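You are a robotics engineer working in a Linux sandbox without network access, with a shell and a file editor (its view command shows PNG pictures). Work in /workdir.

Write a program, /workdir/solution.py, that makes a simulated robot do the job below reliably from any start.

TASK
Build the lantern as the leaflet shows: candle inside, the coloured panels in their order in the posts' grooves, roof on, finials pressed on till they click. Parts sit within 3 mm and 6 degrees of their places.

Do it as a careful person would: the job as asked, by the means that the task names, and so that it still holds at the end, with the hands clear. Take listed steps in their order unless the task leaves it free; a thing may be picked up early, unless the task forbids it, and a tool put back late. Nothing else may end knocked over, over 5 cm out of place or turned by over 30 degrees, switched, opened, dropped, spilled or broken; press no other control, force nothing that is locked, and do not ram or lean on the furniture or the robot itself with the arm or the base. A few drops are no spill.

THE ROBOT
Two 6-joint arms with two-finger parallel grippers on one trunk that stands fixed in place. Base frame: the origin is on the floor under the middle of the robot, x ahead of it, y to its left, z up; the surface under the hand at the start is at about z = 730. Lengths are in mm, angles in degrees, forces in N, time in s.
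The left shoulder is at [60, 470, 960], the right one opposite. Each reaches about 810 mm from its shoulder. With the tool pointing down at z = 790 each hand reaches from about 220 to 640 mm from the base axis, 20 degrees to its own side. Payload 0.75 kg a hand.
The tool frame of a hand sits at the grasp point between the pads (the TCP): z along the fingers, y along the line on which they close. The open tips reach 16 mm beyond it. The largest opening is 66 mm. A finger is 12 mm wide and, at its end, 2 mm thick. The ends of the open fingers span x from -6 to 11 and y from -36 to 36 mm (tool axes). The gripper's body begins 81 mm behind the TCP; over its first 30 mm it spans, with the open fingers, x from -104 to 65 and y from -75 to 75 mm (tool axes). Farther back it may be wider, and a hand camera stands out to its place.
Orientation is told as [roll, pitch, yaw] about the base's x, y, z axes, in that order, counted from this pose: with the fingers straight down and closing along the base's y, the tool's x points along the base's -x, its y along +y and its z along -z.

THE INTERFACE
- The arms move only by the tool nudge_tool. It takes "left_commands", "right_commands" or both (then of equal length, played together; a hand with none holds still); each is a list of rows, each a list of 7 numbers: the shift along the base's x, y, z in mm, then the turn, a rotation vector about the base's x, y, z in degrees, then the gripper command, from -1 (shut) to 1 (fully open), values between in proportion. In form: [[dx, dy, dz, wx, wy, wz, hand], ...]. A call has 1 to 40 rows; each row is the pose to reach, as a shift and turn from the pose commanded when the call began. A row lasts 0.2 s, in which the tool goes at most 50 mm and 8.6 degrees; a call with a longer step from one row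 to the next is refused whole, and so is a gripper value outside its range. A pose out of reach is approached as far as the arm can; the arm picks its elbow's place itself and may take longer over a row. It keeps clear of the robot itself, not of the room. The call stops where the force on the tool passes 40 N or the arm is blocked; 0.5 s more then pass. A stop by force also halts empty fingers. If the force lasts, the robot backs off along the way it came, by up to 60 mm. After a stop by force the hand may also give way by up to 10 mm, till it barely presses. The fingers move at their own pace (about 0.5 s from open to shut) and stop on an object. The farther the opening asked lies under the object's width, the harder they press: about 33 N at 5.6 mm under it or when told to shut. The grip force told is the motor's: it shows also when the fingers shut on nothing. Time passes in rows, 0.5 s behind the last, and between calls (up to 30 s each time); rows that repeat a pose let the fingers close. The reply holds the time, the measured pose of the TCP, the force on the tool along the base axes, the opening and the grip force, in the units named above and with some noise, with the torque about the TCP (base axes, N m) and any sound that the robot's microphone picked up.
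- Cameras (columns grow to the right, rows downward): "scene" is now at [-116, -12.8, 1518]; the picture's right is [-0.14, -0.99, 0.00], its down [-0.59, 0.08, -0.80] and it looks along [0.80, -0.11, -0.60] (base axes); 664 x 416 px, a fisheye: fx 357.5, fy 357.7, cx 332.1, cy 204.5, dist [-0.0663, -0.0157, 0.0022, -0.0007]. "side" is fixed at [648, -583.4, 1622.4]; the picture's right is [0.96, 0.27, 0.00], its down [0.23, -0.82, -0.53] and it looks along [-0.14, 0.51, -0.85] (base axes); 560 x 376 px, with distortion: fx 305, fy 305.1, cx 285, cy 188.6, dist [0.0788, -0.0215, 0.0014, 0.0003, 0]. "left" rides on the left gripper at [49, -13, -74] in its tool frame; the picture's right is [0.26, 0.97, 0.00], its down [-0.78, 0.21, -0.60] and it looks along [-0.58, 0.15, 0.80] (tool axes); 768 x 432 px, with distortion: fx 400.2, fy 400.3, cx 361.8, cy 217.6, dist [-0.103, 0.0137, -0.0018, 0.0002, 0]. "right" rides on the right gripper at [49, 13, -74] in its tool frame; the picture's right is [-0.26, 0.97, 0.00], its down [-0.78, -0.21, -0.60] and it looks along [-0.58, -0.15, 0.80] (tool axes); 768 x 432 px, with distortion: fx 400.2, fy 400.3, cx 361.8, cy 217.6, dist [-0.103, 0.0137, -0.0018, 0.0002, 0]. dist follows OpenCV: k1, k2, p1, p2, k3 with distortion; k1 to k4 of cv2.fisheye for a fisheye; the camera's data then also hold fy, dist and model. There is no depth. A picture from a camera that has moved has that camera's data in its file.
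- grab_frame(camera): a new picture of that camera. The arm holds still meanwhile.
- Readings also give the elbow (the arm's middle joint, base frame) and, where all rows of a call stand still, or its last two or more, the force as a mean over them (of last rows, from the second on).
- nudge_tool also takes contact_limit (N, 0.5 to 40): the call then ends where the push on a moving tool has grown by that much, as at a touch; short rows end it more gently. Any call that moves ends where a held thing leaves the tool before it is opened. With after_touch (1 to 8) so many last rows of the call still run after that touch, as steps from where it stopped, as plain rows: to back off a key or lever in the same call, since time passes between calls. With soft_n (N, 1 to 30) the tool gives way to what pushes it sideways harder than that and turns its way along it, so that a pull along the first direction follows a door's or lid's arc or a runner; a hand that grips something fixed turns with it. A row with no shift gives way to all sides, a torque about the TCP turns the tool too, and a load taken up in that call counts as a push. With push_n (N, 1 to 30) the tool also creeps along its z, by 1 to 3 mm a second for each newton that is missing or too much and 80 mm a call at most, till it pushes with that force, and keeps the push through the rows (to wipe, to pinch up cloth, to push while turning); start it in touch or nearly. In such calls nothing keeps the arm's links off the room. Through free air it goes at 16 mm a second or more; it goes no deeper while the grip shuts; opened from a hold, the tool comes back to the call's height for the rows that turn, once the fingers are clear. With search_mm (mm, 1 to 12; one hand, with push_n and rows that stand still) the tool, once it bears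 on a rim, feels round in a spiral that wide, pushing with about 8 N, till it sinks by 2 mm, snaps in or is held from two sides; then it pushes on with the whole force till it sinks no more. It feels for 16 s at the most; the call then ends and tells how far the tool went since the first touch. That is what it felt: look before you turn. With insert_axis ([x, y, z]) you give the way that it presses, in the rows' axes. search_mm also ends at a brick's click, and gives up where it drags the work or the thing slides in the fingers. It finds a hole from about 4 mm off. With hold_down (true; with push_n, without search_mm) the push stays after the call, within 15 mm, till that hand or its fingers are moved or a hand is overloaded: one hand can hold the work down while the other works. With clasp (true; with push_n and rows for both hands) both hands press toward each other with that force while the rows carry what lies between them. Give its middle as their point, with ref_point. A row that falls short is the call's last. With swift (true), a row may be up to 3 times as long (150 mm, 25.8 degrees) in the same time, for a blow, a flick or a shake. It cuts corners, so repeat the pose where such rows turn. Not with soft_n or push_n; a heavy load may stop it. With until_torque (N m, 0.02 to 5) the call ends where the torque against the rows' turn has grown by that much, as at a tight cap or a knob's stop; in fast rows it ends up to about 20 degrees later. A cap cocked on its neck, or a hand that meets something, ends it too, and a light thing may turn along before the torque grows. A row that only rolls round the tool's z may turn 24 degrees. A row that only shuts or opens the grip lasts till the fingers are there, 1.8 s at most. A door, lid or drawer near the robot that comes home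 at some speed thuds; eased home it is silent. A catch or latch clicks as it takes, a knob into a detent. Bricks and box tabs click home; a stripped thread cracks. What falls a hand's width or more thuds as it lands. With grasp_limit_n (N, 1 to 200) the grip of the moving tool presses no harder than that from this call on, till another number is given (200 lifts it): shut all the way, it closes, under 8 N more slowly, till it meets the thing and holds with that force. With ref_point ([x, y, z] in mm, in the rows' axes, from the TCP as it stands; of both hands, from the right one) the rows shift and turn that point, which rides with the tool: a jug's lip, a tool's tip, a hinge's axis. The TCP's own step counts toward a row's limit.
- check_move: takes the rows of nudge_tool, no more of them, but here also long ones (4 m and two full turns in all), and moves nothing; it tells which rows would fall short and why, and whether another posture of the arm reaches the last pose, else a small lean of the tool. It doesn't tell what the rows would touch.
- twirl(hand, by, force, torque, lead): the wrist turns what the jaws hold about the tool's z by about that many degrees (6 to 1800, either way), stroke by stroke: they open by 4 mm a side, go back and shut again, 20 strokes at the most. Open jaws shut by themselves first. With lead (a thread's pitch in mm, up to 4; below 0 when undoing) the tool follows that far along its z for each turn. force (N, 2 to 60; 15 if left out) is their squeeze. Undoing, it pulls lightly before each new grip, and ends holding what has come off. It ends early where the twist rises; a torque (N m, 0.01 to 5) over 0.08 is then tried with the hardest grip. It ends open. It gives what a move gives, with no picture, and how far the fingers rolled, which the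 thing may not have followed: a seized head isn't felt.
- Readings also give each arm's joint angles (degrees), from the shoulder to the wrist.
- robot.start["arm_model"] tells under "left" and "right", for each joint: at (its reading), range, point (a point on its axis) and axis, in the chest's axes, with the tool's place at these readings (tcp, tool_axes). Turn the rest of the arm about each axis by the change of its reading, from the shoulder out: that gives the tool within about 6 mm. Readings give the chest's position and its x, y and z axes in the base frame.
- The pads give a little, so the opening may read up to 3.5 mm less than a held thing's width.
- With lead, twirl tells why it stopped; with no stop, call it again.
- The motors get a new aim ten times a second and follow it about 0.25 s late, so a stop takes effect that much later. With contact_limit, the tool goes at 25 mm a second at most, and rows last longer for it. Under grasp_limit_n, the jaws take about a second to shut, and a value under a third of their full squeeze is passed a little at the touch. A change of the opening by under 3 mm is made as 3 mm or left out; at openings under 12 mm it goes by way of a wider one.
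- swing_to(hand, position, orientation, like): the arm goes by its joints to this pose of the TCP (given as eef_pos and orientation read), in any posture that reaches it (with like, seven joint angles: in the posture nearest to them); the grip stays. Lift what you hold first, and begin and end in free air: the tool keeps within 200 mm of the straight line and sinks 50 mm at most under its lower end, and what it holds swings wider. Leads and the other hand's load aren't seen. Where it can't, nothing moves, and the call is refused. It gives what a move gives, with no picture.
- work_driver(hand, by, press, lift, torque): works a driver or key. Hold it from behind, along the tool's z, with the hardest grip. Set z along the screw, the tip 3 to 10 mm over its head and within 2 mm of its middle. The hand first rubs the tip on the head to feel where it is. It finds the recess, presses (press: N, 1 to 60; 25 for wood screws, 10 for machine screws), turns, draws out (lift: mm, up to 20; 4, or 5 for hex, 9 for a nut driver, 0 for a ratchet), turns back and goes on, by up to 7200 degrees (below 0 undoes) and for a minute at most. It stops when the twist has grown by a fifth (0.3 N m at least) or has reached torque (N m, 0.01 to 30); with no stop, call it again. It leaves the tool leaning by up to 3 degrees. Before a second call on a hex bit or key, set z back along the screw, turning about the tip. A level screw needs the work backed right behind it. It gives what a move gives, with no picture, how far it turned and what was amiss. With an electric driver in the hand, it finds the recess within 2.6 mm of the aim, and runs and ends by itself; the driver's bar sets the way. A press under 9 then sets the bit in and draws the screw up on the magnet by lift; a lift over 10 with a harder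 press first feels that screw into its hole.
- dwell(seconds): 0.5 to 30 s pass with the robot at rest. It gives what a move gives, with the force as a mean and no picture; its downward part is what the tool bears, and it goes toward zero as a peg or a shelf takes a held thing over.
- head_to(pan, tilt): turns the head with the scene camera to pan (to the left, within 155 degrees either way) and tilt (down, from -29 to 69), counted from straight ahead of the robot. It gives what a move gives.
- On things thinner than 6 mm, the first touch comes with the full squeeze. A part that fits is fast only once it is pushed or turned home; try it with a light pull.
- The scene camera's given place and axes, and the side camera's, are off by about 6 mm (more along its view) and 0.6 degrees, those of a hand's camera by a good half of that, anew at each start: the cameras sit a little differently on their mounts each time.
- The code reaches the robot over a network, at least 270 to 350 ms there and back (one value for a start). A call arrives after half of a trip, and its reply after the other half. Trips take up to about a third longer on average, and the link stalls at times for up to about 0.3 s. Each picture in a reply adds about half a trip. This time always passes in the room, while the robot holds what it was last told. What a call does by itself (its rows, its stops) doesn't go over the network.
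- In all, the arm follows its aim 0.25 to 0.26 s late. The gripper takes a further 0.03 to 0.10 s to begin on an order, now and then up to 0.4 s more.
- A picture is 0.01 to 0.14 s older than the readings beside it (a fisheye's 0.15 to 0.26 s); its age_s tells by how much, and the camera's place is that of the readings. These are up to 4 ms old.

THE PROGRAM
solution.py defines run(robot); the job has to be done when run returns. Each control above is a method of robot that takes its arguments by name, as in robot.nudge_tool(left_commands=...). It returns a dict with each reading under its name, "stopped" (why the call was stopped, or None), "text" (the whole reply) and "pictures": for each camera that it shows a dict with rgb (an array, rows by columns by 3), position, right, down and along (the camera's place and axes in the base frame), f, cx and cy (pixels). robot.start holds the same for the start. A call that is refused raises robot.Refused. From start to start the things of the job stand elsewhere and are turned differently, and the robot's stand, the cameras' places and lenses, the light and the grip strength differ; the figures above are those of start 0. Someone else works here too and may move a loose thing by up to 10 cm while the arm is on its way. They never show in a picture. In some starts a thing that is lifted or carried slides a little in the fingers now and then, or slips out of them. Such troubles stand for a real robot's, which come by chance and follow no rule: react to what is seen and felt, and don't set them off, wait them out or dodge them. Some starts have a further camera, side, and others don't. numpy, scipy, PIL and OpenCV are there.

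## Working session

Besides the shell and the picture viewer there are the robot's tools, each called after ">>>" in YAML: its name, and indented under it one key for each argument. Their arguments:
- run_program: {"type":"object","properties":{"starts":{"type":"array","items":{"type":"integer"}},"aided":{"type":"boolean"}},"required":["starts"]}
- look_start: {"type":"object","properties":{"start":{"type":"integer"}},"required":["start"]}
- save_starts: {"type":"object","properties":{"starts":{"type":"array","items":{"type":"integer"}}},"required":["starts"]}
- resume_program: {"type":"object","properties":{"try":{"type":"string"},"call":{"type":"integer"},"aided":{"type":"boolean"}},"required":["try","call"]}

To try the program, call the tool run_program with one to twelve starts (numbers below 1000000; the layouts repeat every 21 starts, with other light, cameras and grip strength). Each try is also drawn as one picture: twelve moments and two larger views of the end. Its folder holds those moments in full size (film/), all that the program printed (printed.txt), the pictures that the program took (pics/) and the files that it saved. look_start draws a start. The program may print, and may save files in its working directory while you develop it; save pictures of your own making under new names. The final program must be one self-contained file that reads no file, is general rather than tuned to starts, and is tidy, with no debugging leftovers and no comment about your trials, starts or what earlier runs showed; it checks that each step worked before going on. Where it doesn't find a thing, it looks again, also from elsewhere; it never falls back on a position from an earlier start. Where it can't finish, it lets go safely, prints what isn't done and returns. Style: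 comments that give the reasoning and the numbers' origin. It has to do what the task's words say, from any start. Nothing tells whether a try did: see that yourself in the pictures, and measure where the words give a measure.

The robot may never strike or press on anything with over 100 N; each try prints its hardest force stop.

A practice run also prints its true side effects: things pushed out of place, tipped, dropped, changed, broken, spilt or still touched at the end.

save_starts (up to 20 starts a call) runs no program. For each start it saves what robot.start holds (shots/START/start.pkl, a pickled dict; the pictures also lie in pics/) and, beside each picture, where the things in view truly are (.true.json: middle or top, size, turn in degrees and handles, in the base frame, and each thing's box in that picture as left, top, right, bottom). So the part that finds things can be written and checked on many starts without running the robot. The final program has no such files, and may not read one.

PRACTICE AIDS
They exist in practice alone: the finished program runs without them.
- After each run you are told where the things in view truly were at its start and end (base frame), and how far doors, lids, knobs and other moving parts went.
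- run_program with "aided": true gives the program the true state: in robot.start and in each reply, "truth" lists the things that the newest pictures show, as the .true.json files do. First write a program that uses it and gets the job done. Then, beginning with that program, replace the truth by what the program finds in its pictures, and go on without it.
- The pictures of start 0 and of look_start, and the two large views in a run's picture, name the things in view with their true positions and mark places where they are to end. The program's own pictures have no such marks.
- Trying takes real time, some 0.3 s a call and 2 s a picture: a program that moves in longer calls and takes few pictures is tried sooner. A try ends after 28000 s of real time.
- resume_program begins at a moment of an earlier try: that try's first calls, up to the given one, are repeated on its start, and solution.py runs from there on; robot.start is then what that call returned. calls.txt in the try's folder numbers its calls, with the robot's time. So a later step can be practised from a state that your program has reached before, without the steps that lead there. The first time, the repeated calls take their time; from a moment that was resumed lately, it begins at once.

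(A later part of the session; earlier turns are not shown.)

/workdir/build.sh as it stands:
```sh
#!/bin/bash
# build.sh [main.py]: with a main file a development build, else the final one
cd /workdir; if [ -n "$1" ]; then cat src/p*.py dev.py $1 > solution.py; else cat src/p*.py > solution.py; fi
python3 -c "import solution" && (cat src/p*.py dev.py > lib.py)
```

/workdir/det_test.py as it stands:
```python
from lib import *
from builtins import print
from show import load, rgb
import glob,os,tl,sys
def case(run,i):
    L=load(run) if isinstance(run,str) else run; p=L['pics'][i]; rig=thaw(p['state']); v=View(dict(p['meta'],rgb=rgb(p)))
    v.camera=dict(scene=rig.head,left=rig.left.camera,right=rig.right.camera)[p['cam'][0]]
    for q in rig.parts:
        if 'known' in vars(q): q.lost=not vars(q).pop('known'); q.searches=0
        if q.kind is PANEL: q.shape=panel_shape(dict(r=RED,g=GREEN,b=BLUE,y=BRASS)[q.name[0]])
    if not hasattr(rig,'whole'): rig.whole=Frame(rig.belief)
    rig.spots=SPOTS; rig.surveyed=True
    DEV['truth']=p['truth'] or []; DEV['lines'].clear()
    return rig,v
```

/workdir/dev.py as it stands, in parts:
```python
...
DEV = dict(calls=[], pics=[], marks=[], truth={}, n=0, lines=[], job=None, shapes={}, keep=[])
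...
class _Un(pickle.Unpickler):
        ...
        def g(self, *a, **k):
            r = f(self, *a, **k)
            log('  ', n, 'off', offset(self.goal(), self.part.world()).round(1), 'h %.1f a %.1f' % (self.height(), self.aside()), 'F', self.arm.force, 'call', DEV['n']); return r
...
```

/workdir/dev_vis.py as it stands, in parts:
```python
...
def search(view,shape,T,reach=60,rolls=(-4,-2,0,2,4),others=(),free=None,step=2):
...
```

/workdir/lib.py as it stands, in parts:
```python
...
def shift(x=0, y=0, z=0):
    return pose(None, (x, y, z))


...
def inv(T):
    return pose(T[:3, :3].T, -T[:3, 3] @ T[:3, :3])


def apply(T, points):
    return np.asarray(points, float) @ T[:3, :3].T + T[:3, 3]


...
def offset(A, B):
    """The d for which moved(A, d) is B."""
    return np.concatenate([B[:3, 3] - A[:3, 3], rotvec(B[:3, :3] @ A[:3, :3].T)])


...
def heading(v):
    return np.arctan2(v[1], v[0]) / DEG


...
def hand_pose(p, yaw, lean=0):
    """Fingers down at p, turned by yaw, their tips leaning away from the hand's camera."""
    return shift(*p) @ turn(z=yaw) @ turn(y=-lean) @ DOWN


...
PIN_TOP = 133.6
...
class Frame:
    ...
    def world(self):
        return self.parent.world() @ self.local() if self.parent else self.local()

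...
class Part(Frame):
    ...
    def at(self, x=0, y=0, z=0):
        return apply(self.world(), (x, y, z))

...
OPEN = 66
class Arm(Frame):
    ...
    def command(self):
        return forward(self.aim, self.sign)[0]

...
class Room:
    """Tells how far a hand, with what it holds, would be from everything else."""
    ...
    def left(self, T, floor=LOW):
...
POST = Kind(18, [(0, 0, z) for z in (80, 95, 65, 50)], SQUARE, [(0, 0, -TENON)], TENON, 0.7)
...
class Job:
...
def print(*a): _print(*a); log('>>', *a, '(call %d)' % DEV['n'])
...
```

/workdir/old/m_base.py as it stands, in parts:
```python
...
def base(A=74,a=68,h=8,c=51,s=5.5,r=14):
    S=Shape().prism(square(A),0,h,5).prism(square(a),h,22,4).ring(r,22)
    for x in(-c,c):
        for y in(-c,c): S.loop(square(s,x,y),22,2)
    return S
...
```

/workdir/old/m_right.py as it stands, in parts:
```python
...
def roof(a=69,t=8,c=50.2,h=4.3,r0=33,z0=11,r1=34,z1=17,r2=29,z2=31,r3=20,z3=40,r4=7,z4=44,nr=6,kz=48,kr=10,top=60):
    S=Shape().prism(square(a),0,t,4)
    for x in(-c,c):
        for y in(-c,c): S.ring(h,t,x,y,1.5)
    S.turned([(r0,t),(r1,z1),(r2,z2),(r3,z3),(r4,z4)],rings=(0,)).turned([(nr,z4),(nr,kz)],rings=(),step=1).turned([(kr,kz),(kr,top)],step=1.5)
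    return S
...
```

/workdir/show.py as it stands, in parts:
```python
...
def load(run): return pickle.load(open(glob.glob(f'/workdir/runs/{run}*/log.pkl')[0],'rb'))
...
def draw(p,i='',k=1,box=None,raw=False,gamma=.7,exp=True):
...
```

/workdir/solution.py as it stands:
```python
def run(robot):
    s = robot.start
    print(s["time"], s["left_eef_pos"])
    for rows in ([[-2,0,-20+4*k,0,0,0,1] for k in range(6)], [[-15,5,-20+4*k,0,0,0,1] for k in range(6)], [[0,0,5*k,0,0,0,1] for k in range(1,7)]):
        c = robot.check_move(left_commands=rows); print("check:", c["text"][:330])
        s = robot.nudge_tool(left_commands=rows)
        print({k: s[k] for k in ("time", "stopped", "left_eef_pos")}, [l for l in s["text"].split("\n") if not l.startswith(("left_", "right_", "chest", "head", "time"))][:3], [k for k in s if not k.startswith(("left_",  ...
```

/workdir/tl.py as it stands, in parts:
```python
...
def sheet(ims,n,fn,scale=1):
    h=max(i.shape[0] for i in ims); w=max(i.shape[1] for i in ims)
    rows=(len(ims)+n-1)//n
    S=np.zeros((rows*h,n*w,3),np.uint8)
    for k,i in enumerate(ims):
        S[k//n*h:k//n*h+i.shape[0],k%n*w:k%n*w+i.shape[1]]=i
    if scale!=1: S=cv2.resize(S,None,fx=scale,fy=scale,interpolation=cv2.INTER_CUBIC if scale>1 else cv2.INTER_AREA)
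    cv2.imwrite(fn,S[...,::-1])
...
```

```bash
cd /workdir && cat > t2.py <<'E'
from det_test import *
L=load(sys.argv[1])
for i in map(int,sys.argv[2:]):
    rig,v=case(L,i); base=rig.parts[0]; roof=rig.parts[1]; B=inv(base.world())
    P=[p for p in rig.parts if p.kind is POST]; P.sort(key=lambda p:heading(p.at()-base.at()))
    tips=np.array([p.at(z=PIN_TOP) for p in P]); R=inv(roof.world())
    r=apply(R,tips); b=apply(B,tips)
    print(i,'pins in base',(b[:,:2]-50*np.sign(b[:,:2])).round(1).tolist(),'in roof',(r-np.c_[50*np.sign(r[:,:2]),np.zeros(4)]).round(0).tolist())
E
python3 t2.py 032_start131 136 138 140 144 146; awk '/== call .*take roof/{p=1} p' runs/032_start131/dev.txt | grep  "peck\|==\|>>\|stopped\|RESULT" | head -20 | cut -c1-150; python3 show.py 032_start131 138 144 -b auto -k 2.5
```

```text
136 pins in base [[-0.1, -1.7], [0.1, 0.9], [0.0, -0.2], [-0.2, -0.3]] in roof [[0.0, 0.0, -2.0], [2.0, -0.0, -1.0], [1.0, -0.0, -0.0], [2.0, -0.0, -1.0]]
138 pins in base [[0.2, -1.6], [0.0, 0.8], [0.2, -0.0], [0.1, -0.1]] in roof [[-1.0, -0.0, 6.0], [1.0, -0.0, 6.0], [1.0, -0.0, 5.0], [1.0, -0.0, 5.0]]
140 pins in base [[1.6, -0.5], [0.0, 0.7], [-0.3, 2.9], [0.9, 3.9]] in roof [[-6.0, -2.0, -13.0], [-5.0, -0.0, -14.0], [-3.0, 0.0, -25.0], [-2.0, -1.0, -25.0]]
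144 pins in base [[0.4, -1.5], [0.0, 0.6], [1.0, 0.1], [0.3, -0.1]] in roof [[-1.0, 0.0, 5.0], [0.0, 0.0, 6.0], [-0.0, -1.0, 6.0], [0.0, -0.0, 6.0]]
146 pins in base [[2.5, 0.3], [0.0, 0.5], [0.5, 3.9], [0.6, 5.2]] in roof [[-7.0, -1.0, -11.0], [-7.0, 2.0, -12.0], [-5.0, 1.0, -26.0], [-3.0, 1.0, -25.0]]
== call 650 t 1157: take roof
== call 664 t 1180: set_in roof
   peck off [ 0.1  0.4 14.2  6.2 -0.7  0. ] h 20.2 a 0.7 F [ 6.8 10.8  2.5] call 679
   peck off [ 0.2  1.4 13.4  7.1 -0.7  0.4] h 20.3 a 2.2 F [4.3 7.3 4.3] call 700
   peck off [ 0.2  3.5 10.7  7.9 -1.2 -0.3] h 18.6 a 4.4 F [ 9.2 15.9  0.3] call 718
   peck off [ -8.5 -13.9  19.5  -0.1  -0.2  -0.2] h 19.8 a 16.6 F [-2.5 -1.9 12. ] call 747
   peck off [ -4.2 -11.2  19.4  -0.2  -0.3   0.1] h 19.9 a 12.0 F [-0.4 -0.4  4.3] call 784
   [call 792] heard None stopped stopped in row 16 (right hand): the force on the tool passed its limit at 41 N (the readings are from after the stop)
   peck off [ 1.  -2.6 19.3 -0.3 -0.3 -0. ] h 19.8 a 2.8 F [ 4.9 10.1 10.9] call 813
   peck off [ 1.8 -3.1 19.6 -0.4 -0.4  0.3] h 20.3 a 4.0 F [ 6.2 10.5  5.6] call 828
   peck off [ 0.2 -3.5 19.5 -0.4 -0.4  0.1] h 20.2 a 3.7 F [ 5.7 10.8  4.4] call 844
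>> Trouble: the roof did not go in (call 845)
== call 845 t 1416: set_in roof
== call 846 t 1417: set_in roof
   peck off [ 1.3 -2.4 19.2 -0.3 -0.3 -0.2] h 19.7 a 3.0 F [5.6 8.6 8.1] call 865
   peck off [ 1.1 -2.7 19.  -0.2 -0.2 -0.2] h 19.4 a 3.2 F [5.1 9.5 8.8] call 879
   peck off [ 0.7 -1.  12.8 -0.6 -0.  -0.2] h 13.4 a 1.4 F [2.4 4.1 1.6] call 896
  RESULT roof [0.9 0.4 0.5]
== call 906 t 1496: take finial
== call 925 t 1537: set_in finial
```

View /workdir/v/a.png

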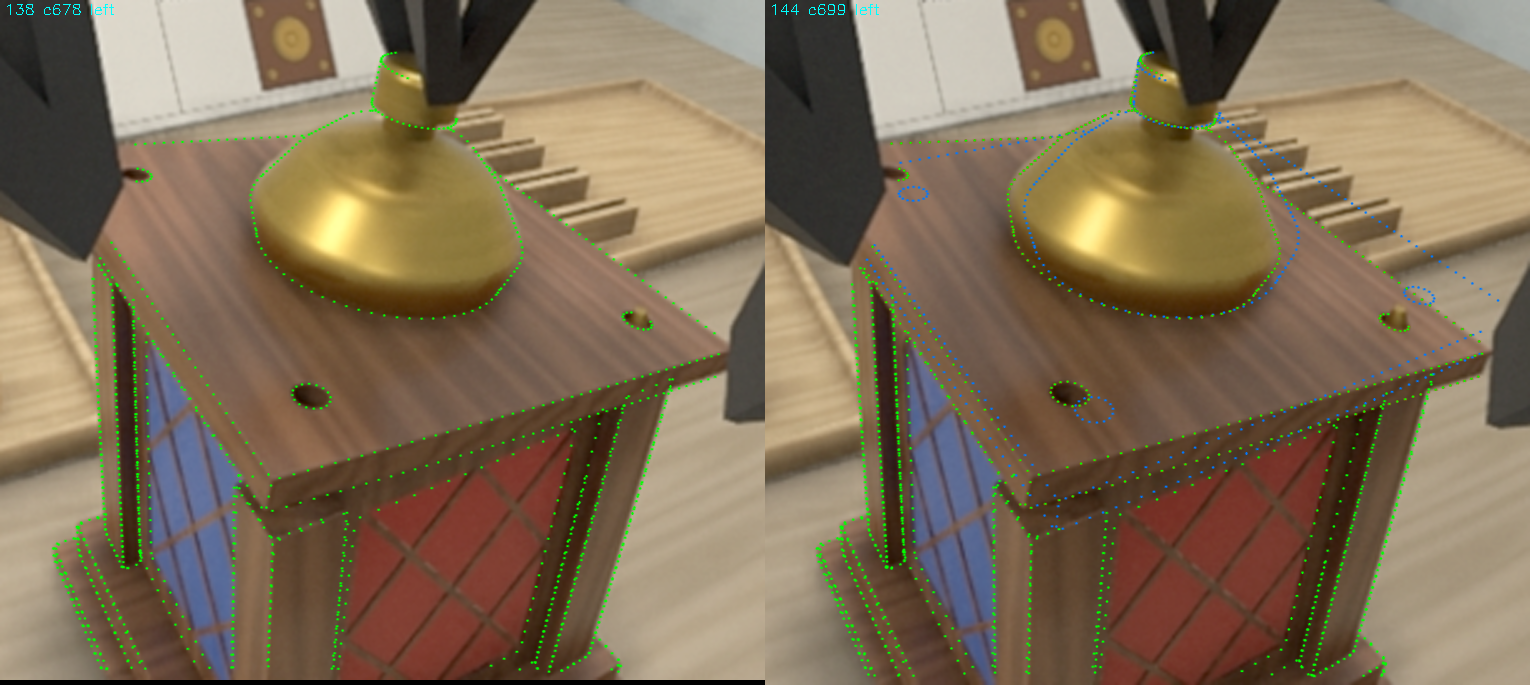

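```bash
cd /workdir
cat > x1.py <<'E'
def main(robot):
    job=Job(robot); rig=job.rig; arm=rig.left; room=Room(rig,arm,OPEN)
    for yaw,lean in (0,0),(-30,10),(-30,30),(0,40),(-60,20),(-90,20),(-135,30),(40,10):
        out=[]
        for z in 790,830,860,900,950:
            A=hand_pose((340,60,z),yaw,lean); rows=[offset(arm.command(),A)]+[offset(arm.command(),shift(x=-5*k)@A) for k in range(1,40)]
            t=robot.check_move(left_commands=[[*map(float,r),1] for r in rows])['text']
            m=re.search(r'row (\d+)[^(]*\(row \d+: ([^;]*)',t)
            if m: k=int(m[1])-1; out.append('z%d x%d room %.0f %s'%(z,340-5*k,room.left(shift(x=-5*k)@A),m[2][-9:]))
        print(yaw,lean,' | '.join(out))
E
./build.sh x1.py; awk '/== call .*take finial/{p=1} p' runs/032_start133/dev.txt | grep  "peck\|==\|>>\|RESULT\|plan" | head -44 | cut -c1-120
```

```text
== call 738 t 1380: take finial
  plan finial [469. 125. 734.] -> [255.  37. 875.] left lean 0 pads [ 0.  0. 13.] yaws -45 -59 13.0s
>> Trouble: the finial is not where it was (call 743)
== call 743 t 1401: take finial
  plan finial [507. 188. 734.] -> [255.  37. 875.] left lean 0 pads [ 0.  0. 13.] yaws -30 -59 15.3s
== call 765 t 1453: set_in finial
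   peck off [-0.5 -2.2 10.  -0.3  0.6  0.1] h 10.0 a 2.2 F [ 3.7 -6.1  9.5] call 783
   peck off [-0.5  0.1  6.4 -0.3 -0.1  0. ] h 6.4 a 0.5 F [ 0.4 -1.6  2.1] call 799
  RESULT finial [0.2 1.3 1.6]
== call 808 t 1523: press_home finial
== call 826 t 1550: take finial
  plan finial [466.  70. 737.] -> [355.  38. 875.] left lean 5 pads [ 0.  0. 13.] yaws -30 -30 7.9s
== call 840 t 1585: set_in finial
   peck off [-0.1 -0.4  5.7 -0.4 -1.2 -0.4] h 5.7 a 0.4 F [ 0.1 -1.1  1.8] call 857
  RESULT finial [0.4 1.1 0.7]
== call 865 t 1627: press_home finial
== call 884 t 1654: take finial
  plan finial [518. 124. 736.] -> [257. -63. 875.] left lean 10 pads [ 0.  0. 13.] yaws -45 -90 2.8s
== call 900 t 1681: set_in finial
   peck off [-2.  -2.3 11.3 -2.  -0.5 -0.1] h 11.3 a 3.1 F [ 2.9 -8.   9.1] call 917
   peck off [-1.7 -2.2 11.1 -1.1 -0.1  0. ] h 11.1 a 2.8 F [ 4.4 -8.1  8.1] call 935
   peck off [-2.4 -2.2 11.3 -1.  -0.3 -0. ] h 11.3 a 3.2 F [ 2.5 -7.6 10.8] call 952
   peck off [-3.1 -1.9 11.3 -2.2 -0.7 -0. ] h 11.3 a 3.7 F [ 3.  -9.5  3.6] call 968
   peck off [-2.8 -2.1 11.1 -1.3 -0.6 -0.2] h 11.1 a 3.5 F [ 2.8 -8.2 11.9] call 983
   peck off [-2.1 -1.6 11.3 -2.  -0.6 -0.5] h 11.3 a 2.6 F [ 2.6 -9.   5.5] call 999
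   peck off [-2.8 -1.7 11.3 -1.9 -0.4 -0.2] h 11.3 a 3.3 F [-2.7  6.1  8.9] call 1016
   peck off [-2.2 -1.6 11.2 -1.6 -0.5  0.8] h 11.2 a 2.7 F [ 4.1 -9.8  4.1] call 1033
>> Trouble: the finial did not go in (call 1035)
== call 1035 t 1862: set_in finial
== call 1036 t 1863: set_in finial
   peck off [-2.3 -1.9 11.1 -0.8 -0.5 -0. ] h 11.1 a 3.0 F [-4.1  8.5 -0.9] call 1055
   peck off [-1.1 -1.  11.4 -0.4  0.   0.2] h 11.4 a 1.5 F [  4.6 -10.5   3. ] call 1071
   peck off [-2.  -1.6 11.2 -0.5  0.1 -0.6] h 11.2 a 2.6 F [ 3.  -6.7  9.6] call 1089
   peck off [-1.  -1.9 11.6 -2.  -0.7  0.1] h 11.6 a 2.2 F [ 3.7 -9.5  4.2] call 1109
   peck off [-0.5 -2.2 11.5 -1.9 -0.6  0.3] h 11.5 a 2.3 F [ 3.3 -7.5  9.8] call 1124
   peck off [-0.5 -1.9 11.6 -2.2 -0.6  0.2] h 11.6 a 2.0 F [ 1.3 -1.6  2.3] call 1141
   peck off [-1.2 -1.4 11.2 -0.4 -0.3 -0.3] h 11.2 a 1.8 F [ 2.  -7.3  9.5] call 1157
   peck off [-1.  -1.  11.6 -2.  -0.6 -0.1] h 11.6 a 1.5 F [ 3.2 -7.8  5.8] call 1173
>> Trouble: the finial did not go in (call 1174)
== call 1174 t 2034: set_in finial
== call 1175 t 2035: set_in finial
   peck off [-1.9 -1.6 10.7 -0.9 -0.7  0.5] h 10.7 a 2.5 F [ 2.8 -7.4 10.8] call 1193
   peck off [-1.5 -0.7  3.8 -1.3 -0.5 -0.2] h 3.8 a 1.6 F [ 2.7 -6.4  1.1] call 1209
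  RESULT finial [ 2.5 -0.5  1.5]
```

>>> run_program:
  starts: [132]
  aided: true

```text
start 132: the program ran to its end; ended at 15 s after 40 calls; force stops 0; side effects: none; picture: runs/039_start132/film.png
truly, at the start (base frame, mm): lantern base middle [559.0, -82.0, 741.0], turned -86.0 degrees; candle holder middle [419.0, 198.0, 747.0], turned -56.0 degrees; battery candle middle [288.0, 233.0, 748.0], turned 146.0 degrees; grooved post middle [593.0, 253.0, 812.0], turned -90.0 degrees; red panel middle [558.0, -277.0, 792.0], turned -90.0 degrees; grooved post middle [593.0, 193.0, 812.0], turned 0.0 degrees; yellow panel middle [470.0, -277.0, 792.0], turned -90.0 degrees; grooved post middle [593.0, 133.0, 812.0], turned 0.0 degrees; green panel middle [602.0, -277.0, 792.0], turned -90.0 degrees; grooved post middle [593.0, 73.0, 812.0], turned -90.0 degrees; blue panel middle [514.0, -277.0, 792.0], turned -90.0 degrees; domed roof middle [538.0, -417.0, 766.0], turned -90.0 degrees; brass finial middle [473.0, 123.0, 751.0], turned -90.0 degrees; brass finial middle [473.0, 68.0, 751.0], turned -90.0 degrees; brass finial middle [525.0, 123.0, 751.0], turned -90.0 degrees; brass finial middle [525.0, 68.0, 751.0], turned -90.0 degrees
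truly, at the end (base frame, mm): lantern base middle [559.0, -82.0, 741.0], turned -86.0 degrees; candle holder middle [419.0, 198.0, 747.0], turned -56.0 degrees; battery candle middle [288.0, 233.0, 748.0], turned 146.0 degrees; grooved post middle [593.0, 253.0, 812.0], turned -90.0 degrees; red panel middle [558.0, -277.0, 792.0], turned -90.0 degrees; grooved post middle [593.0, 193.0, 812.0], turned 0.0 degrees; yellow panel middle [470.0, -277.0, 792.0], turned -90.0 degrees; grooved post middle [593.0, 133.0, 812.0], turned 0.0 degrees; green panel middle [602.0, -277.0, 792.0], turned -90.0 degrees; grooved post middle [593.0, 73.0, 812.0], turned -90.0 degrees; blue panel middle [514.0, -277.0, 792.0], turned -90.0 degrees; domed roof middle [538.0, -417.0, 766.0], turned -90.0 degrees; brass finial middle [473.0, 123.0, 751.0], turned -90.0 degrees; brass finial middle [473.0, 68.0, 751.0], turned -90.0 degrees; brass finial middle [525.0, 123.0, 751.0], turned -90.0 degrees; brass finial middle [525.0, 68.0, 751.0], turned -90.0 degrees
0 0 z790 x190 room -9 ot's body | z830 x185 room 6 ot's body
-30 10 z790 x225 room -20 ot's body | z830 x200 room 2 ot's body
-30 30 z790 x260 room -14 ot's body | z830 x200 room -9 ot's body
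0 40 z790 x275 room -8 ot's body | z830 x185 room -25 ot's body
-60 20 z790 x245 room -12 ot's body | z830 x210 room -3 ot's body
-90 20 z790 x230 room -13 ot's body | z830 x215 room -3 ot's body
-135 30 z790 x210 room -12 ot's body | z830 x205 room 2 ot's body
40 10 z790 x235 room -12 ot's body | z830 x205 room 2 ot's body
cpu 0 s, 0 pictures, last: [], press None
```

```bash
cd /workdir && awk '/== call 900 /{p=1} p' runs/032_start133/dev.txt | grep -v "pic .*\(base\|whole\|roof\)" | sed -n '22,47p' | cut -c1-130
```

```text
   pic 194 finial: True found 0.83 surprise 3.4 n 75 move [ 0.2 -0.4  0.2 -0.   0.8 -0.1] 
   look off [-2.  -2.3 11.3 -2.  -0.5 -0.1] h 11.3 a 3.1 F [ 2.9 -8.   9.1] call 917
   peck off [-2.  -2.3 11.3 -2.  -0.5 -0.1] h 11.3 a 3.1 F [ 2.9 -8.   9.1] call 917
   steer off [-1.5  1.8 18.7 -1.  -0.2 -0.1] h 18.7 a 2.3 F [-3.7  8.5 -1.7] call 918
   pic 195 post: True found 0.79 surprise 0.7 n 133 move [-0.2  0.2 -0.  -0.1  0.   0.5] 
   pic 196 post: True found 0.90 surprise 0.8 n 24 move [ 0.  -0.   0.  -0.1  0.1 -0. ] 
   pic 195 finial: True found 0.82 surprise 1.0 n 45 move [-0.5  0.4 -0.1  0.9  1.2 -0. ] 
   pic 196 finial: True found 0.87 surprise 2.6 n 78 move [ 0.3 -0.2  0.2 -0.1 -0.2  0. ] 
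   look off [-3.7 -0.3 19.7  0.2 -0.  -0. ] h 19.7 a 3.8 F [-3.7  8.5 -1.7] call 920
   pic 197 post: True found 0.79 surprise 0.5 n 133 move [-0.1  0.   0.   0.   0.1  0.1] 
   pic 198 post: not in view
   pic 197 finial: True found 0.92 surprise 0.6 n 46 move [-0.2  0.2 -0.1 -0.1 -0.2  0. ] 
   pic 198 finial: True found 0.83 surprise 2.0 n 78 move [ 0.2 -0.2  0.1 -0.1 -0.  -0. ] 
   look off [-2.4 -2.4 15.8 -0.2 -0.1 -0.1] h 15.8 a 3.4 F [-0.1  0.8  1.5] call 925
   steer off [ 2.3  0.9 14.1  0.   0.  -0.1] h 14.1 a 2.4 F [-0.3 -1.6  1.1] call 926
   steer off [ 0.4  1.6 12.4  0.3  0.2 -0.1] h 12.4 a 1.6 F [ 1.5 -4.   1.2] call 927
   steer off [-1.6  1.  12.3  0.3  0.2 -0. ] h 12.3 a 1.9 F [-2.   6.8 -1.1] call 928
   steer off [-1.2 -0.3 12.5  0.2  0.2 -0. ] h 12.5 a 1.2 F [-3.7 10.  -2.6] call 929
   steer off [-0.  -0.8 13.6  0.1  0.2 -0. ] h 13.6 a 0.8 F [-2.7  7.9 -1.1] call 930
   steer off [ 0.7 -0.3 12.7  0.1  0.1 -0.1] h 12.7 a 0.8 F [ 0.5 -3.6  2.7] call 931
   steer off [ 1.1 -1.4 11.2 -0.2  0.  -0.1] h 11.2 a 1.8 F [ 3.2 -6.4  8.5] call 932
   steer off [ 0.5 -1.  11.1 -0.2  0.   0. ] h 11.1 a 1.1 F [ 4.4 -8.1  8.1] call 933
   pic 199 post: True found 0.69 surprise 0.7 n 120 move [-0.2  0.2 -0.   0.1  0.2 -0.2] 
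   pic 200 post: not in view
   pic 199 finial: True found 0.87 surprise 1.3 n 47 move [ 0.6 -0.3 -0.3 -0.8 -1.6  0.1] 
   pic 200 finial: True found 0.86 surprise 1.9 n 76 move [-0.2  0.1 -0.   0.3  0.9 -0.1] 
```

```bash
cd /workdir && cat > t3.py <<'E'
from det_test import *
from show import draw
L=load(sys.argv[1]); ims=[]
for i in map(int,sys.argv[2:]):
    p=L['pics'][i]; d=[d for d in p['fits'] if d['name']=='finial'][-1]; c=([767,431]-d['uv'].mean(0)).astype(int)
    box=(max(c[0]-45,0),max(c[1]-40,0),c[0]+45,c[1]+60)
    p=dict(p,fits=[d for d in p['fits'] if d['name']!='whole']); ims.append(draw(p,i,4.2,box))
tl.sheet(ims,4,'v/a.png')
E
python3 t3.py 032_start133 195 197 198 199
```

```text
(no output)
```

View /workdir/v/a.png

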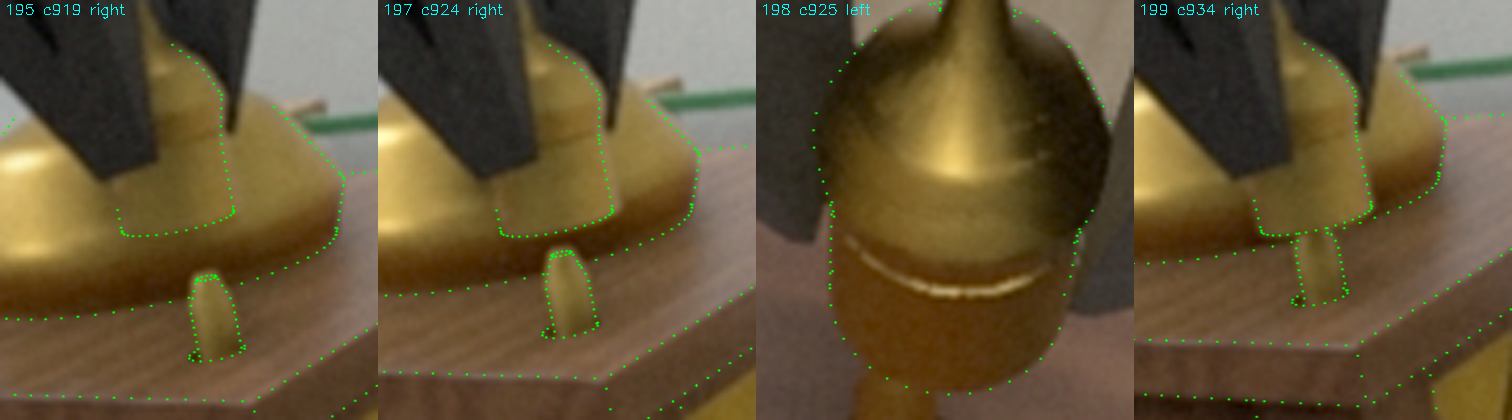

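```bash
cd /workdir; cat build.sh; wc -l src/*; cat src/p1_geometry.py src/p2_shapes.py
```

```text
#!/bin/bash
# build.sh [main.py]: with a main file a development build, else the final one
cd /workdir; if [ -n "$1" ]; then cat src/p*.py dev.py $1 > solution.py; else cat src/p*.py > solution.py; fi
python3 -c "import solution" && (cat src/p*.py dev.py > lib.py)
  155 src/p1_geometry.py
  231 src/p2_shapes.py
  176 src/p3_vision.py
  244 src/p4_belief.py
  224 src/p5_rig.py
  367 src/p6_skills.py
  210 src/p7_search.py
  220 src/p8_job.py
 1827 total
import functools
import itertools

import cv2
import numpy as np
from scipy.linalg import block_diag
from scipy.optimize import linear_sum_assignment
from scipy.spatial import ConvexHull
from scipy.spatial.transform import Rotation


class Trouble(Exception):
    """A step did not work; the text says what was noticed."""


class Missing(Trouble):
    def __init__(self, part):
        super().__init__(f"the {part.name} is not where it was")
        self.part = part


# ---------------------------------------------------------------------------
# Poses: 4 x 4 matrices in mm. Six-vectors hold a shift and a rotation vector.
# ---------------------------------------------------------------------------

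DEG = np.pi / 180
norm = np.linalg.norm


def pose(R=None, p=(0, 0, 0)):
    T = np.eye(4)
    T[:3, 3] = p
    if R is not None:
        T[:3, :3] = R
    return T


def shift(x=0, y=0, z=0):
    return pose(None, (x, y, z))


def turn(x=0, y=0, z=0):
    return pose(cv2.Rodrigues(np.array([x, y, z], float) * DEG)[0])


def inv(T):
    return pose(T[:3, :3].T, -T[:3, 3] @ T[:3, :3])


def apply(T, points):
    return np.asarray(points, float) @ T[:3, :3].T + T[:3, 3]


def rotvec(R):
    w = np.array([R[2, 1] - R[1, 2], R[0, 2] - R[2, 0], R[1, 0] - R[0, 1]]) / 2
    sin, cos = norm(w), (np.trace(R) - 1) / 2
    if cos < -0.9:
        return Rotation.from_matrix(R).as_rotvec(degrees=True)
    return w * np.arctan2(sin, cos) / max(sin, 1e-12) / DEG


def twist(x):
    T = turn(*x[3:6])
    T[:3, 3] = x[:3]
    return T


def untwist(T):
    return np.concatenate([T[:3, 3], rotvec(T[:3, :3])])


def moved(T, d):
    """T shifted along, and turned in place about, the robot's axes."""
    return pose(turn(*d[3:6])[:3, :3] @ T[:3, :3], T[:3, 3] + d[:3])


def offset(A, B):
    """The d for which moved(A, d) is B."""
    return np.concatenate([B[:3, 3] - A[:3, 3], rotvec(B[:3, :3] @ A[:3, :3].T)])


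def unit(v):
    return np.asarray(v, float) / (norm(v) + 1e-12)


def heading(v):
    return np.arctan2(v[1], v[0]) / DEG


def tilt(T):
    return np.arccos(np.clip(T[2, 2], -1, 1)) / DEG


DOWN = np.diag([-1.0, 1, -1, 1])


def hand_pose(p, yaw, lean=0):
    """Fingers down at p, turned by yaw, their tips leaning away from the hand's camera."""
    return shift(*p) @ turn(z=yaw) @ turn(y=-lean) @ DOWN


# ---------------------------------------------------------------------------
# Kinematics. The lengths and ranges are those of robot.start["arm_model"].
# ---------------------------------------------------------------------------

UPPER_ARM, FOREARM, HAND = np.array([59.55, 0, 300]), 300, 200
REACH = 596   # shoulder to wrist; 606 stretched, where small moves cost large joint turns
# Some degrees inside the joints' ranges, and off the straight wrist's singularity. The upper arm
# leans back by 26 degrees at most: nothing is known of the room behind and beside the shoulders.
JOINT_LOW, JOINT_HIGH = np.array([-165, -26, 10, -130, 12, -165]), np.array([165, 66, 170, 130, 120, 165])


def shoulder(sign):
    return np.array([60, 470 * sign, 960.0])


def wrist(T):
    return T[:3, 3] - HAND * T[:3, 2]


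def forward(q, sign):
    """The tool's pose at joint angles q, and the joints' places and axes."""
    R, p, places, axes = np.eye(3), shoulder(sign), [], []
    links = (0, 0, 0), UPPER_ARM, (0, 0, FOREARM), (0, 0, 0), (0, 0, HAND), (0, 0, 0)
    for angle, rolls, link in zip(q, (1, 0, 0, 1, 0, 1), links):
        axis = np.array([0, 0, -sign] if rolls else [0, 1, 0], float)
        places.append(p)
        axes.append(R @ axis)
        R = R @ cv2.Rodrigues(axis * angle * DEG)[0]
        p = p + R @ link
    return pose(R, p), np.array(places), np.array(axes)


def jacobian(q, sign, point=None):
    """Shift of a point that rides with the tool, and the tool's turn, per degree of each joint."""
    T, places, axes = forward(q, sign)
    return np.vstack([np.cross(axes, (T[:3, 3] if point is None else point) - places).T * DEG, axes.T])


def inverse(T, sign):
    """Joint angles for a tool pose, elbow up; beyond reach, those of the stretched arm."""
    w = wrist(T) - shoulder(sign)
    upper, crank = norm(UPPER_ARM), np.arctan2(UPPER_ARM[0], UPPER_ARM[2])
    bend = np.arccos(np.clip((w @ w - upper ** 2 - FOREARM ** 2) / (2 * upper * FOREARM), -1, 1))
    lift = np.arctan2(norm(w[:2]), w[2]) - np.arctan2(FOREARM * np.sin(bend), upper + FOREARM * np.cos(bend))
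    M = (turn(z=heading(w)) @ turn(y=(lift + bend) / DEG))[:3, :3].T @ T[:3, :3]
    return np.array([-sign * heading(w), (lift - crank) / DEG, (bend + crank) / DEG,
                     -sign * heading(M[:, 2]), tilt(M), -sign * heading((-M[2, 0], M[2, 1]))])


def reachable(T, sign, spare=0):
    q = inverse(T, sign)
    return norm(wrist(T) - shoulder(sign)) < REACH - spare and np.all((JOINT_LOW < q) & (q < JOINT_HIGH))


# ---------------------------------------------------------------------------
# Shapes. Sizes come from fitting these models to close pictures of the parts.
# ---------------------------------------------------------------------------

WOOD, BRASS, WHITE, RED, GREEN, BLUE, PLAIN = range(7)


def between(a, b, step):
    """Evenly spaced values or points from a to b, half a step off both ends."""
    a, b = np.asarray(a, float), np.asarray(b, float)
    n = max(1, round(norm(b - a) / step))
    return a + np.multiply.outer((np.arange(n) + 0.5) / n, b - a)


def circle(n):
    a = np.arange(n) * 2 * np.pi / n
    return np.c_[np.cos(a), np.sin(a), np.zeros(n)]


def square(half, x=0, y=0):
    return [(x - half, y - half), (x + half, y - half), (x + half, y + half), (x - half, y + half)]


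class Shape:
    """Edges to fit, and painted convex lumps that hide and collide, with points on their skin.

    step is the points' spacing; paint is the one by which the thing is best told in a picture."""

    def __init__(self, step, paint=WOOD):
        self.step, self.paint = step, paint
        self.edges, self.cones, self.bends, self.solids, self.lumps = [], [], [], [], []
        self.skin, self.corners = np.zeros((0, 3)), np.zeros((0, 3))

    def line(self, a, b):
        points = between(a, b, self.step)
        self.edges.append((points, np.tile(unit(np.subtract(b, a)), (len(points), 1))))
        return self

    def loop(self, outline, z):
        for a, b in zip(outline, outline[1:] + outline[:1]):
            self.line((*a, z), (*b, z))
        return self

    def prism(self, outline, z0, z1):
        for corner in outline:
            self.line((*corner, z0), (*corner, z1))
        return self.loop(outline, z0).loop(outline, z1)

    def ring(self, r, z, x=0, y=0):
        for arc in np.split(circle(4 * max(3, round(1.5 * r / self.step))), 4):
            self.edges.append((r * arc + (x, y, z), np.cross((0, 0, 1), arc)))
        return self

    def solid(self, corners, paint):
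        self.solids.append(np.unique(ConvexHull(corners).equations.round(5), axis=0))
        self.lumps.append((corners, paint))
        self.corners = np.vstack([self.corners, corners])
        return self

    def coat(self, points):
        self.skin = np.vstack([self.skin, points])

    def box(self, xs, ys, zs, paint):
        spans = xs, ys, zs
        for k in range(3):
            rows = [span if j == k else between(*span, 4 * self.step) for j, span in enumerate(spans)]
            self.coat(list(itertools.product(*rows)))
        return self.solid(list(itertools.product(*spans)), paint)

    def lathe(self, profile, paint, rings=()):
        """A body of revolution from (radius, height) pairs; those numbered in rings are sharp."""
        for (r0, z0), (r1, z1) in zip(profile, profile[1:]):
            for r, z in between((r0, z0), (r1, z1), 2.5 * self.step):
                self.coat(r * circle(max(4, round(2.5 * r / self.step))) + (0, 0, z))
            if z1 != z0:
                self.cones.append((r0, z0, r1, z1))
                self.solid(np.vstack([r0 * circle(20) + (0, 0, z0), r1 * circle(20) + (0, 0, z1)]), paint)
        for k, (r, z) in enumerate(profile):
            if k in rings:
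                self.ring(r, z)
            elif 0 < k < len(profile) - 1:
                self.bends.append((r, z, circle(max(12, round(6 * r / self.step))), np.diff(profile[k - 1:k + 2], axis=0)))
        return self

    def outline(self, eye):
        """Points on the edges and on the round bodies' contours as seen from eye,
        with their directions and the number of the edge that each belongs to."""
        edges = list(self.edges)
        for r0, z0, r1, z1 in self.cones:
            cos = (r0 + (r1 - r0) * (eye[2] - z0) / (z1 - z0)) / (norm(eye[:2]) + 1e-9)
            for side in (1, -1) if abs(cos) < 1 else ():
                a = heading(eye) * DEG + side * np.arccos(cos)
                ends = [np.array([r * np.cos(a), r * np.sin(a), z]) for r, z in ((r0, z0), (r1, z1))]
                points = between(*ends, self.step)
                edges.append((points, np.tile(unit(ends[1] - ends[0]), (len(points), 1))))
        for r, z, round_, slopes in self.bends:
            # The contour runs along a bend where one of its two sides faces the eye and the other doesn't.
            below, above = (dz * (round_ @ eye - r) - dr * (eye[2] - z) for dr, dz in slopes)
            edges += [(r * arc + (0, 0, z), np.cross((0, 0, 1), arc)) for arc in np.array_split(round_[below * above < 0], 2)]
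        points, directions = zip(*edges)
        return np.vstack(points), np.vstack(directions), np.repeat(np.arange(len(edges)), [len(p) for p in points])

    def hides(self, eye, points):
        """Whether the line from each point to the eye passes through a solid."""
        out, points = np.zeros(len(points), bool), points.T.copy()
        for planes in self.solids:
            at_eye = planes[:, :3] @ eye[:, None] + planes[:, 3:]
            if at_eye.max() < 0:
                continue   # the camera's own housing
            at_point = planes[:, :3] @ points + planes[:, 3:]
            fall = at_point - at_eye
            # The solids are shrunk a little, so that they don't hide their own edges.
            t = (at_point + 0.15) / np.where(fall == 0, -1e-9, fall)
            out |= np.where(fall > 0, t, 0).max(0, initial=0) < np.where(fall > 0, 1, t).min(0, initial=1)
        return out

    def distance(self, points, far=60):
        """How far the nearest of the points lies outside the solids (a lower bound, far at most)."""
        near = points[((points > self.corners.min(0) - far) & (points < self.corners.max(0) + far)).all(1)]
        return min((s[:, :3] @ near.T + s[:, 3:]).max(0).min(initial=far) for s in self.solids)

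    def add(self, other, T):
        """Take in the lumps of another shape at T, and every second point of its sharp edges."""
        self.edges += [(apply(T, points[::2]), directions[::2] @ T[:3, :3].T) for points, directions in other.edges]
        for corners, paint in other.lumps:
            self.solid(apply(T, corners), paint)

    def middle(self):
        return (self.corners.min(0) + self.corners.max(0)) / 2

    def cloud(self):
        return np.vstack([self.skin, self.corners[::2]] + [points[::3] for points, _ in self.edges])


BASE_TOP = 22         # the base's upper face above its underside
PITCH = 50            # sockets, pins and the roof's holes lie this far from the middle, both ways
HOLDER_TOP = 30.7
TENON = 13            # a post's tenon; the post's frame sits at its shoulder
POST_TOP = 114.2      # the shoulder to the face that bears the roof
PIN_TOP = 133.6
PANEL_HALF, PANEL_TOP = 45, 113
ROOF_PLATE = 8


def base_shape():
    shape = Shape(3).prism(square(73.8), 0.9, 7.9).prism(square(66.85), 7.9, BASE_TOP).ring(14, BASE_TOP)
    shape.box((-73.8, 73.8), (-73.8, 73.8), (0.9, 7.9), WOOD).box((-66.85, 66.85), (-66.85, 66.85), (7.9, BASE_TOP), WOOD)
    shape.step = 2
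    for x, y in square(PITCH):
        shape.loop(square(5.6, x, y), BASE_TOP)
    return shape


def holder_shape():
    shape = Shape(2, BRASS).lathe([(11.7, 0), (13, 4), (13, 17.6)], BRASS, [0])
    return shape.lathe([(24, 17.6), (24, HOLDER_TOP), (0, HOLDER_TOP)], BRASS, [0, 1]).ring(21.3, HOLDER_TOP)


def candle_shape():
    """Only its top shows white; its side takes on the colour of what it stands on."""
    shape = Shape(2, WHITE).lathe([(19, 0), (19, 18), (6, 18)], PLAIN, [0, 1])
    shape.solid(np.vstack([18 * circle(20) + (0, 0, z) for z in (17, 18)]), WHITE)
    return shape.lathe([(2.4, 18), (4.5, 24.4), (0.7, 36)], BRASS)


def post_shape():
    """Its two grooves face +x and +y."""
    g, d = 3, 4
    shape = Shape(2.5).prism([(-9, -9), (9, -9), (9, -g), (d, -g), (d, g), (9, g), (9, 9),
                              (g, 9), (g, d), (-g, d), (-g, 9), (-9, 9)], 0, POST_TOP)
    for xs, ys in ((-9, d), (-9, d)), ((-9, 9), (-9, -g)), ((-9, -g), (-9, 9)), ((g, 9), (g, 9)):
        shape.box(xs, ys, (0, POST_TOP), WOOD)
    shape.step = 1.5
    shape.prism(square(4.9), -TENON, 0).box((-4.9, 4.9), (-4.9, 4.9), (-TENON, 0), WOOD)
    shape.step = 1
    return shape.lathe([(3, POST_TOP), (3, PIN_TOP - 4), (1.4, PIN_TOP)], BRASS, [0, 2])


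def panel_shape(paint):
    """Its width runs along x."""
    w, frame = PANEL_HALF, 11
    shape = Shape(2.5, paint).prism([(-w, -2), (w, -2), (w, 2), (-w, 2)], 0, PANEL_TOP)
    for xs, zs, colour in (((-w, frame - w), (0, PANEL_TOP), WOOD), ((w - frame, w), (0, PANEL_TOP), WOOD),
                           ((-w, w), (PANEL_TOP - frame, PANEL_TOP), WOOD), ((-w, w), (0, frame), WOOD),
                           ((frame - w, w - frame), (frame, PANEL_TOP - frame), paint)):
        shape.box(xs, (-2, 2), zs, colour)
    for y in -2, 2:
        pane = [(frame - w, y, frame), (w - frame, y, frame), (w - frame, y, PANEL_TOP - frame), (frame - w, y, PANEL_TOP - frame)]
        for a, b in zip(pane, pane[1:] + pane[:1]):
            shape.line(a, b)
    return shape


def roof_shape():
    shape = Shape(3, BRASS).prism(square(69), 0, ROOF_PLATE).box((-69, 69), (-69, 69), (0, ROOF_PLATE), WOOD)
    shape.lathe([(33.7, ROOF_PLATE), (36.7, 17), (27.5, 31), (18, 40), (7.2, 45), (7.2, 48)], BRASS, [0])
    shape.step = 1.5
    for x, y in square(PITCH):
        shape.ring(4, ROOF_PLATE, x, y).ring(4, 0, x, y)
    return shape.lathe([(11, 48), (11, 59.5), (0, 59.5)], BRASS, [0, 1])


def finial_shape():
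    return Shape(1.3, BRASS).lathe([(7.8, 0), (7.8, 10), (9, 16), (7, 20.3), (2.3, 25.4), (1, 31)], BRASS, [0])


def finger_edges(opening):
    """The edges of both fingers that their own camera sees, in the tool's frame."""
    shape = Shape(1.2)
    for s in 1, -1:
        y = s * (opening / 2 + 0.4)
        shape.line((7.5, y, 17), (-2.5, y, 17)).line((-2.5, y, 17), (-14.7, y + s * 3.25, -19))
        shape.line((7.5, y + s * 2.5, 17), (12.2, y + s * 11.3, -5))
    return shape


@functools.cache
def hand_shape(opening):
    """Fingers, gripper and wrist in the tool's frame, traced from the other hand's pictures."""
    shape = Shape(3)
    # Each finger's wedge, knuckle and root, as cross-sections: x, y outward from the pad, z.
    pieces = ([((-3.5, 8.5), (-0.2, 3.8), 18), ((-30, 23), (5, 31), -50)],
              [((12, 21), (6, 36), -36), ((8, 31), (7, 42), -44), ((8, 31), (7, 42), -58)],
              [((-30, 24), (5, 42), -50), ((-24, 24), (5, 42), -81)])
    for s, sections in itertools.product((1, -1), pieces):
        corners = [(x, s * (opening / 2 + y), z) for xs, ys, z in sections for x in xs for y in ys]
        shape.solid(corners, PLAIN).coat(corners)
    shape.box((-32, 32), (-75, 75), (-128, -81), PLAIN).box((-42, 42), (-42, 42), (-225, -128), PLAIN)
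    return shape.box((-107, -32), (-24, 24), (-145, -92), PLAIN).box((34, 66), (-26, 26), (-100, -62), PLAIN)
```

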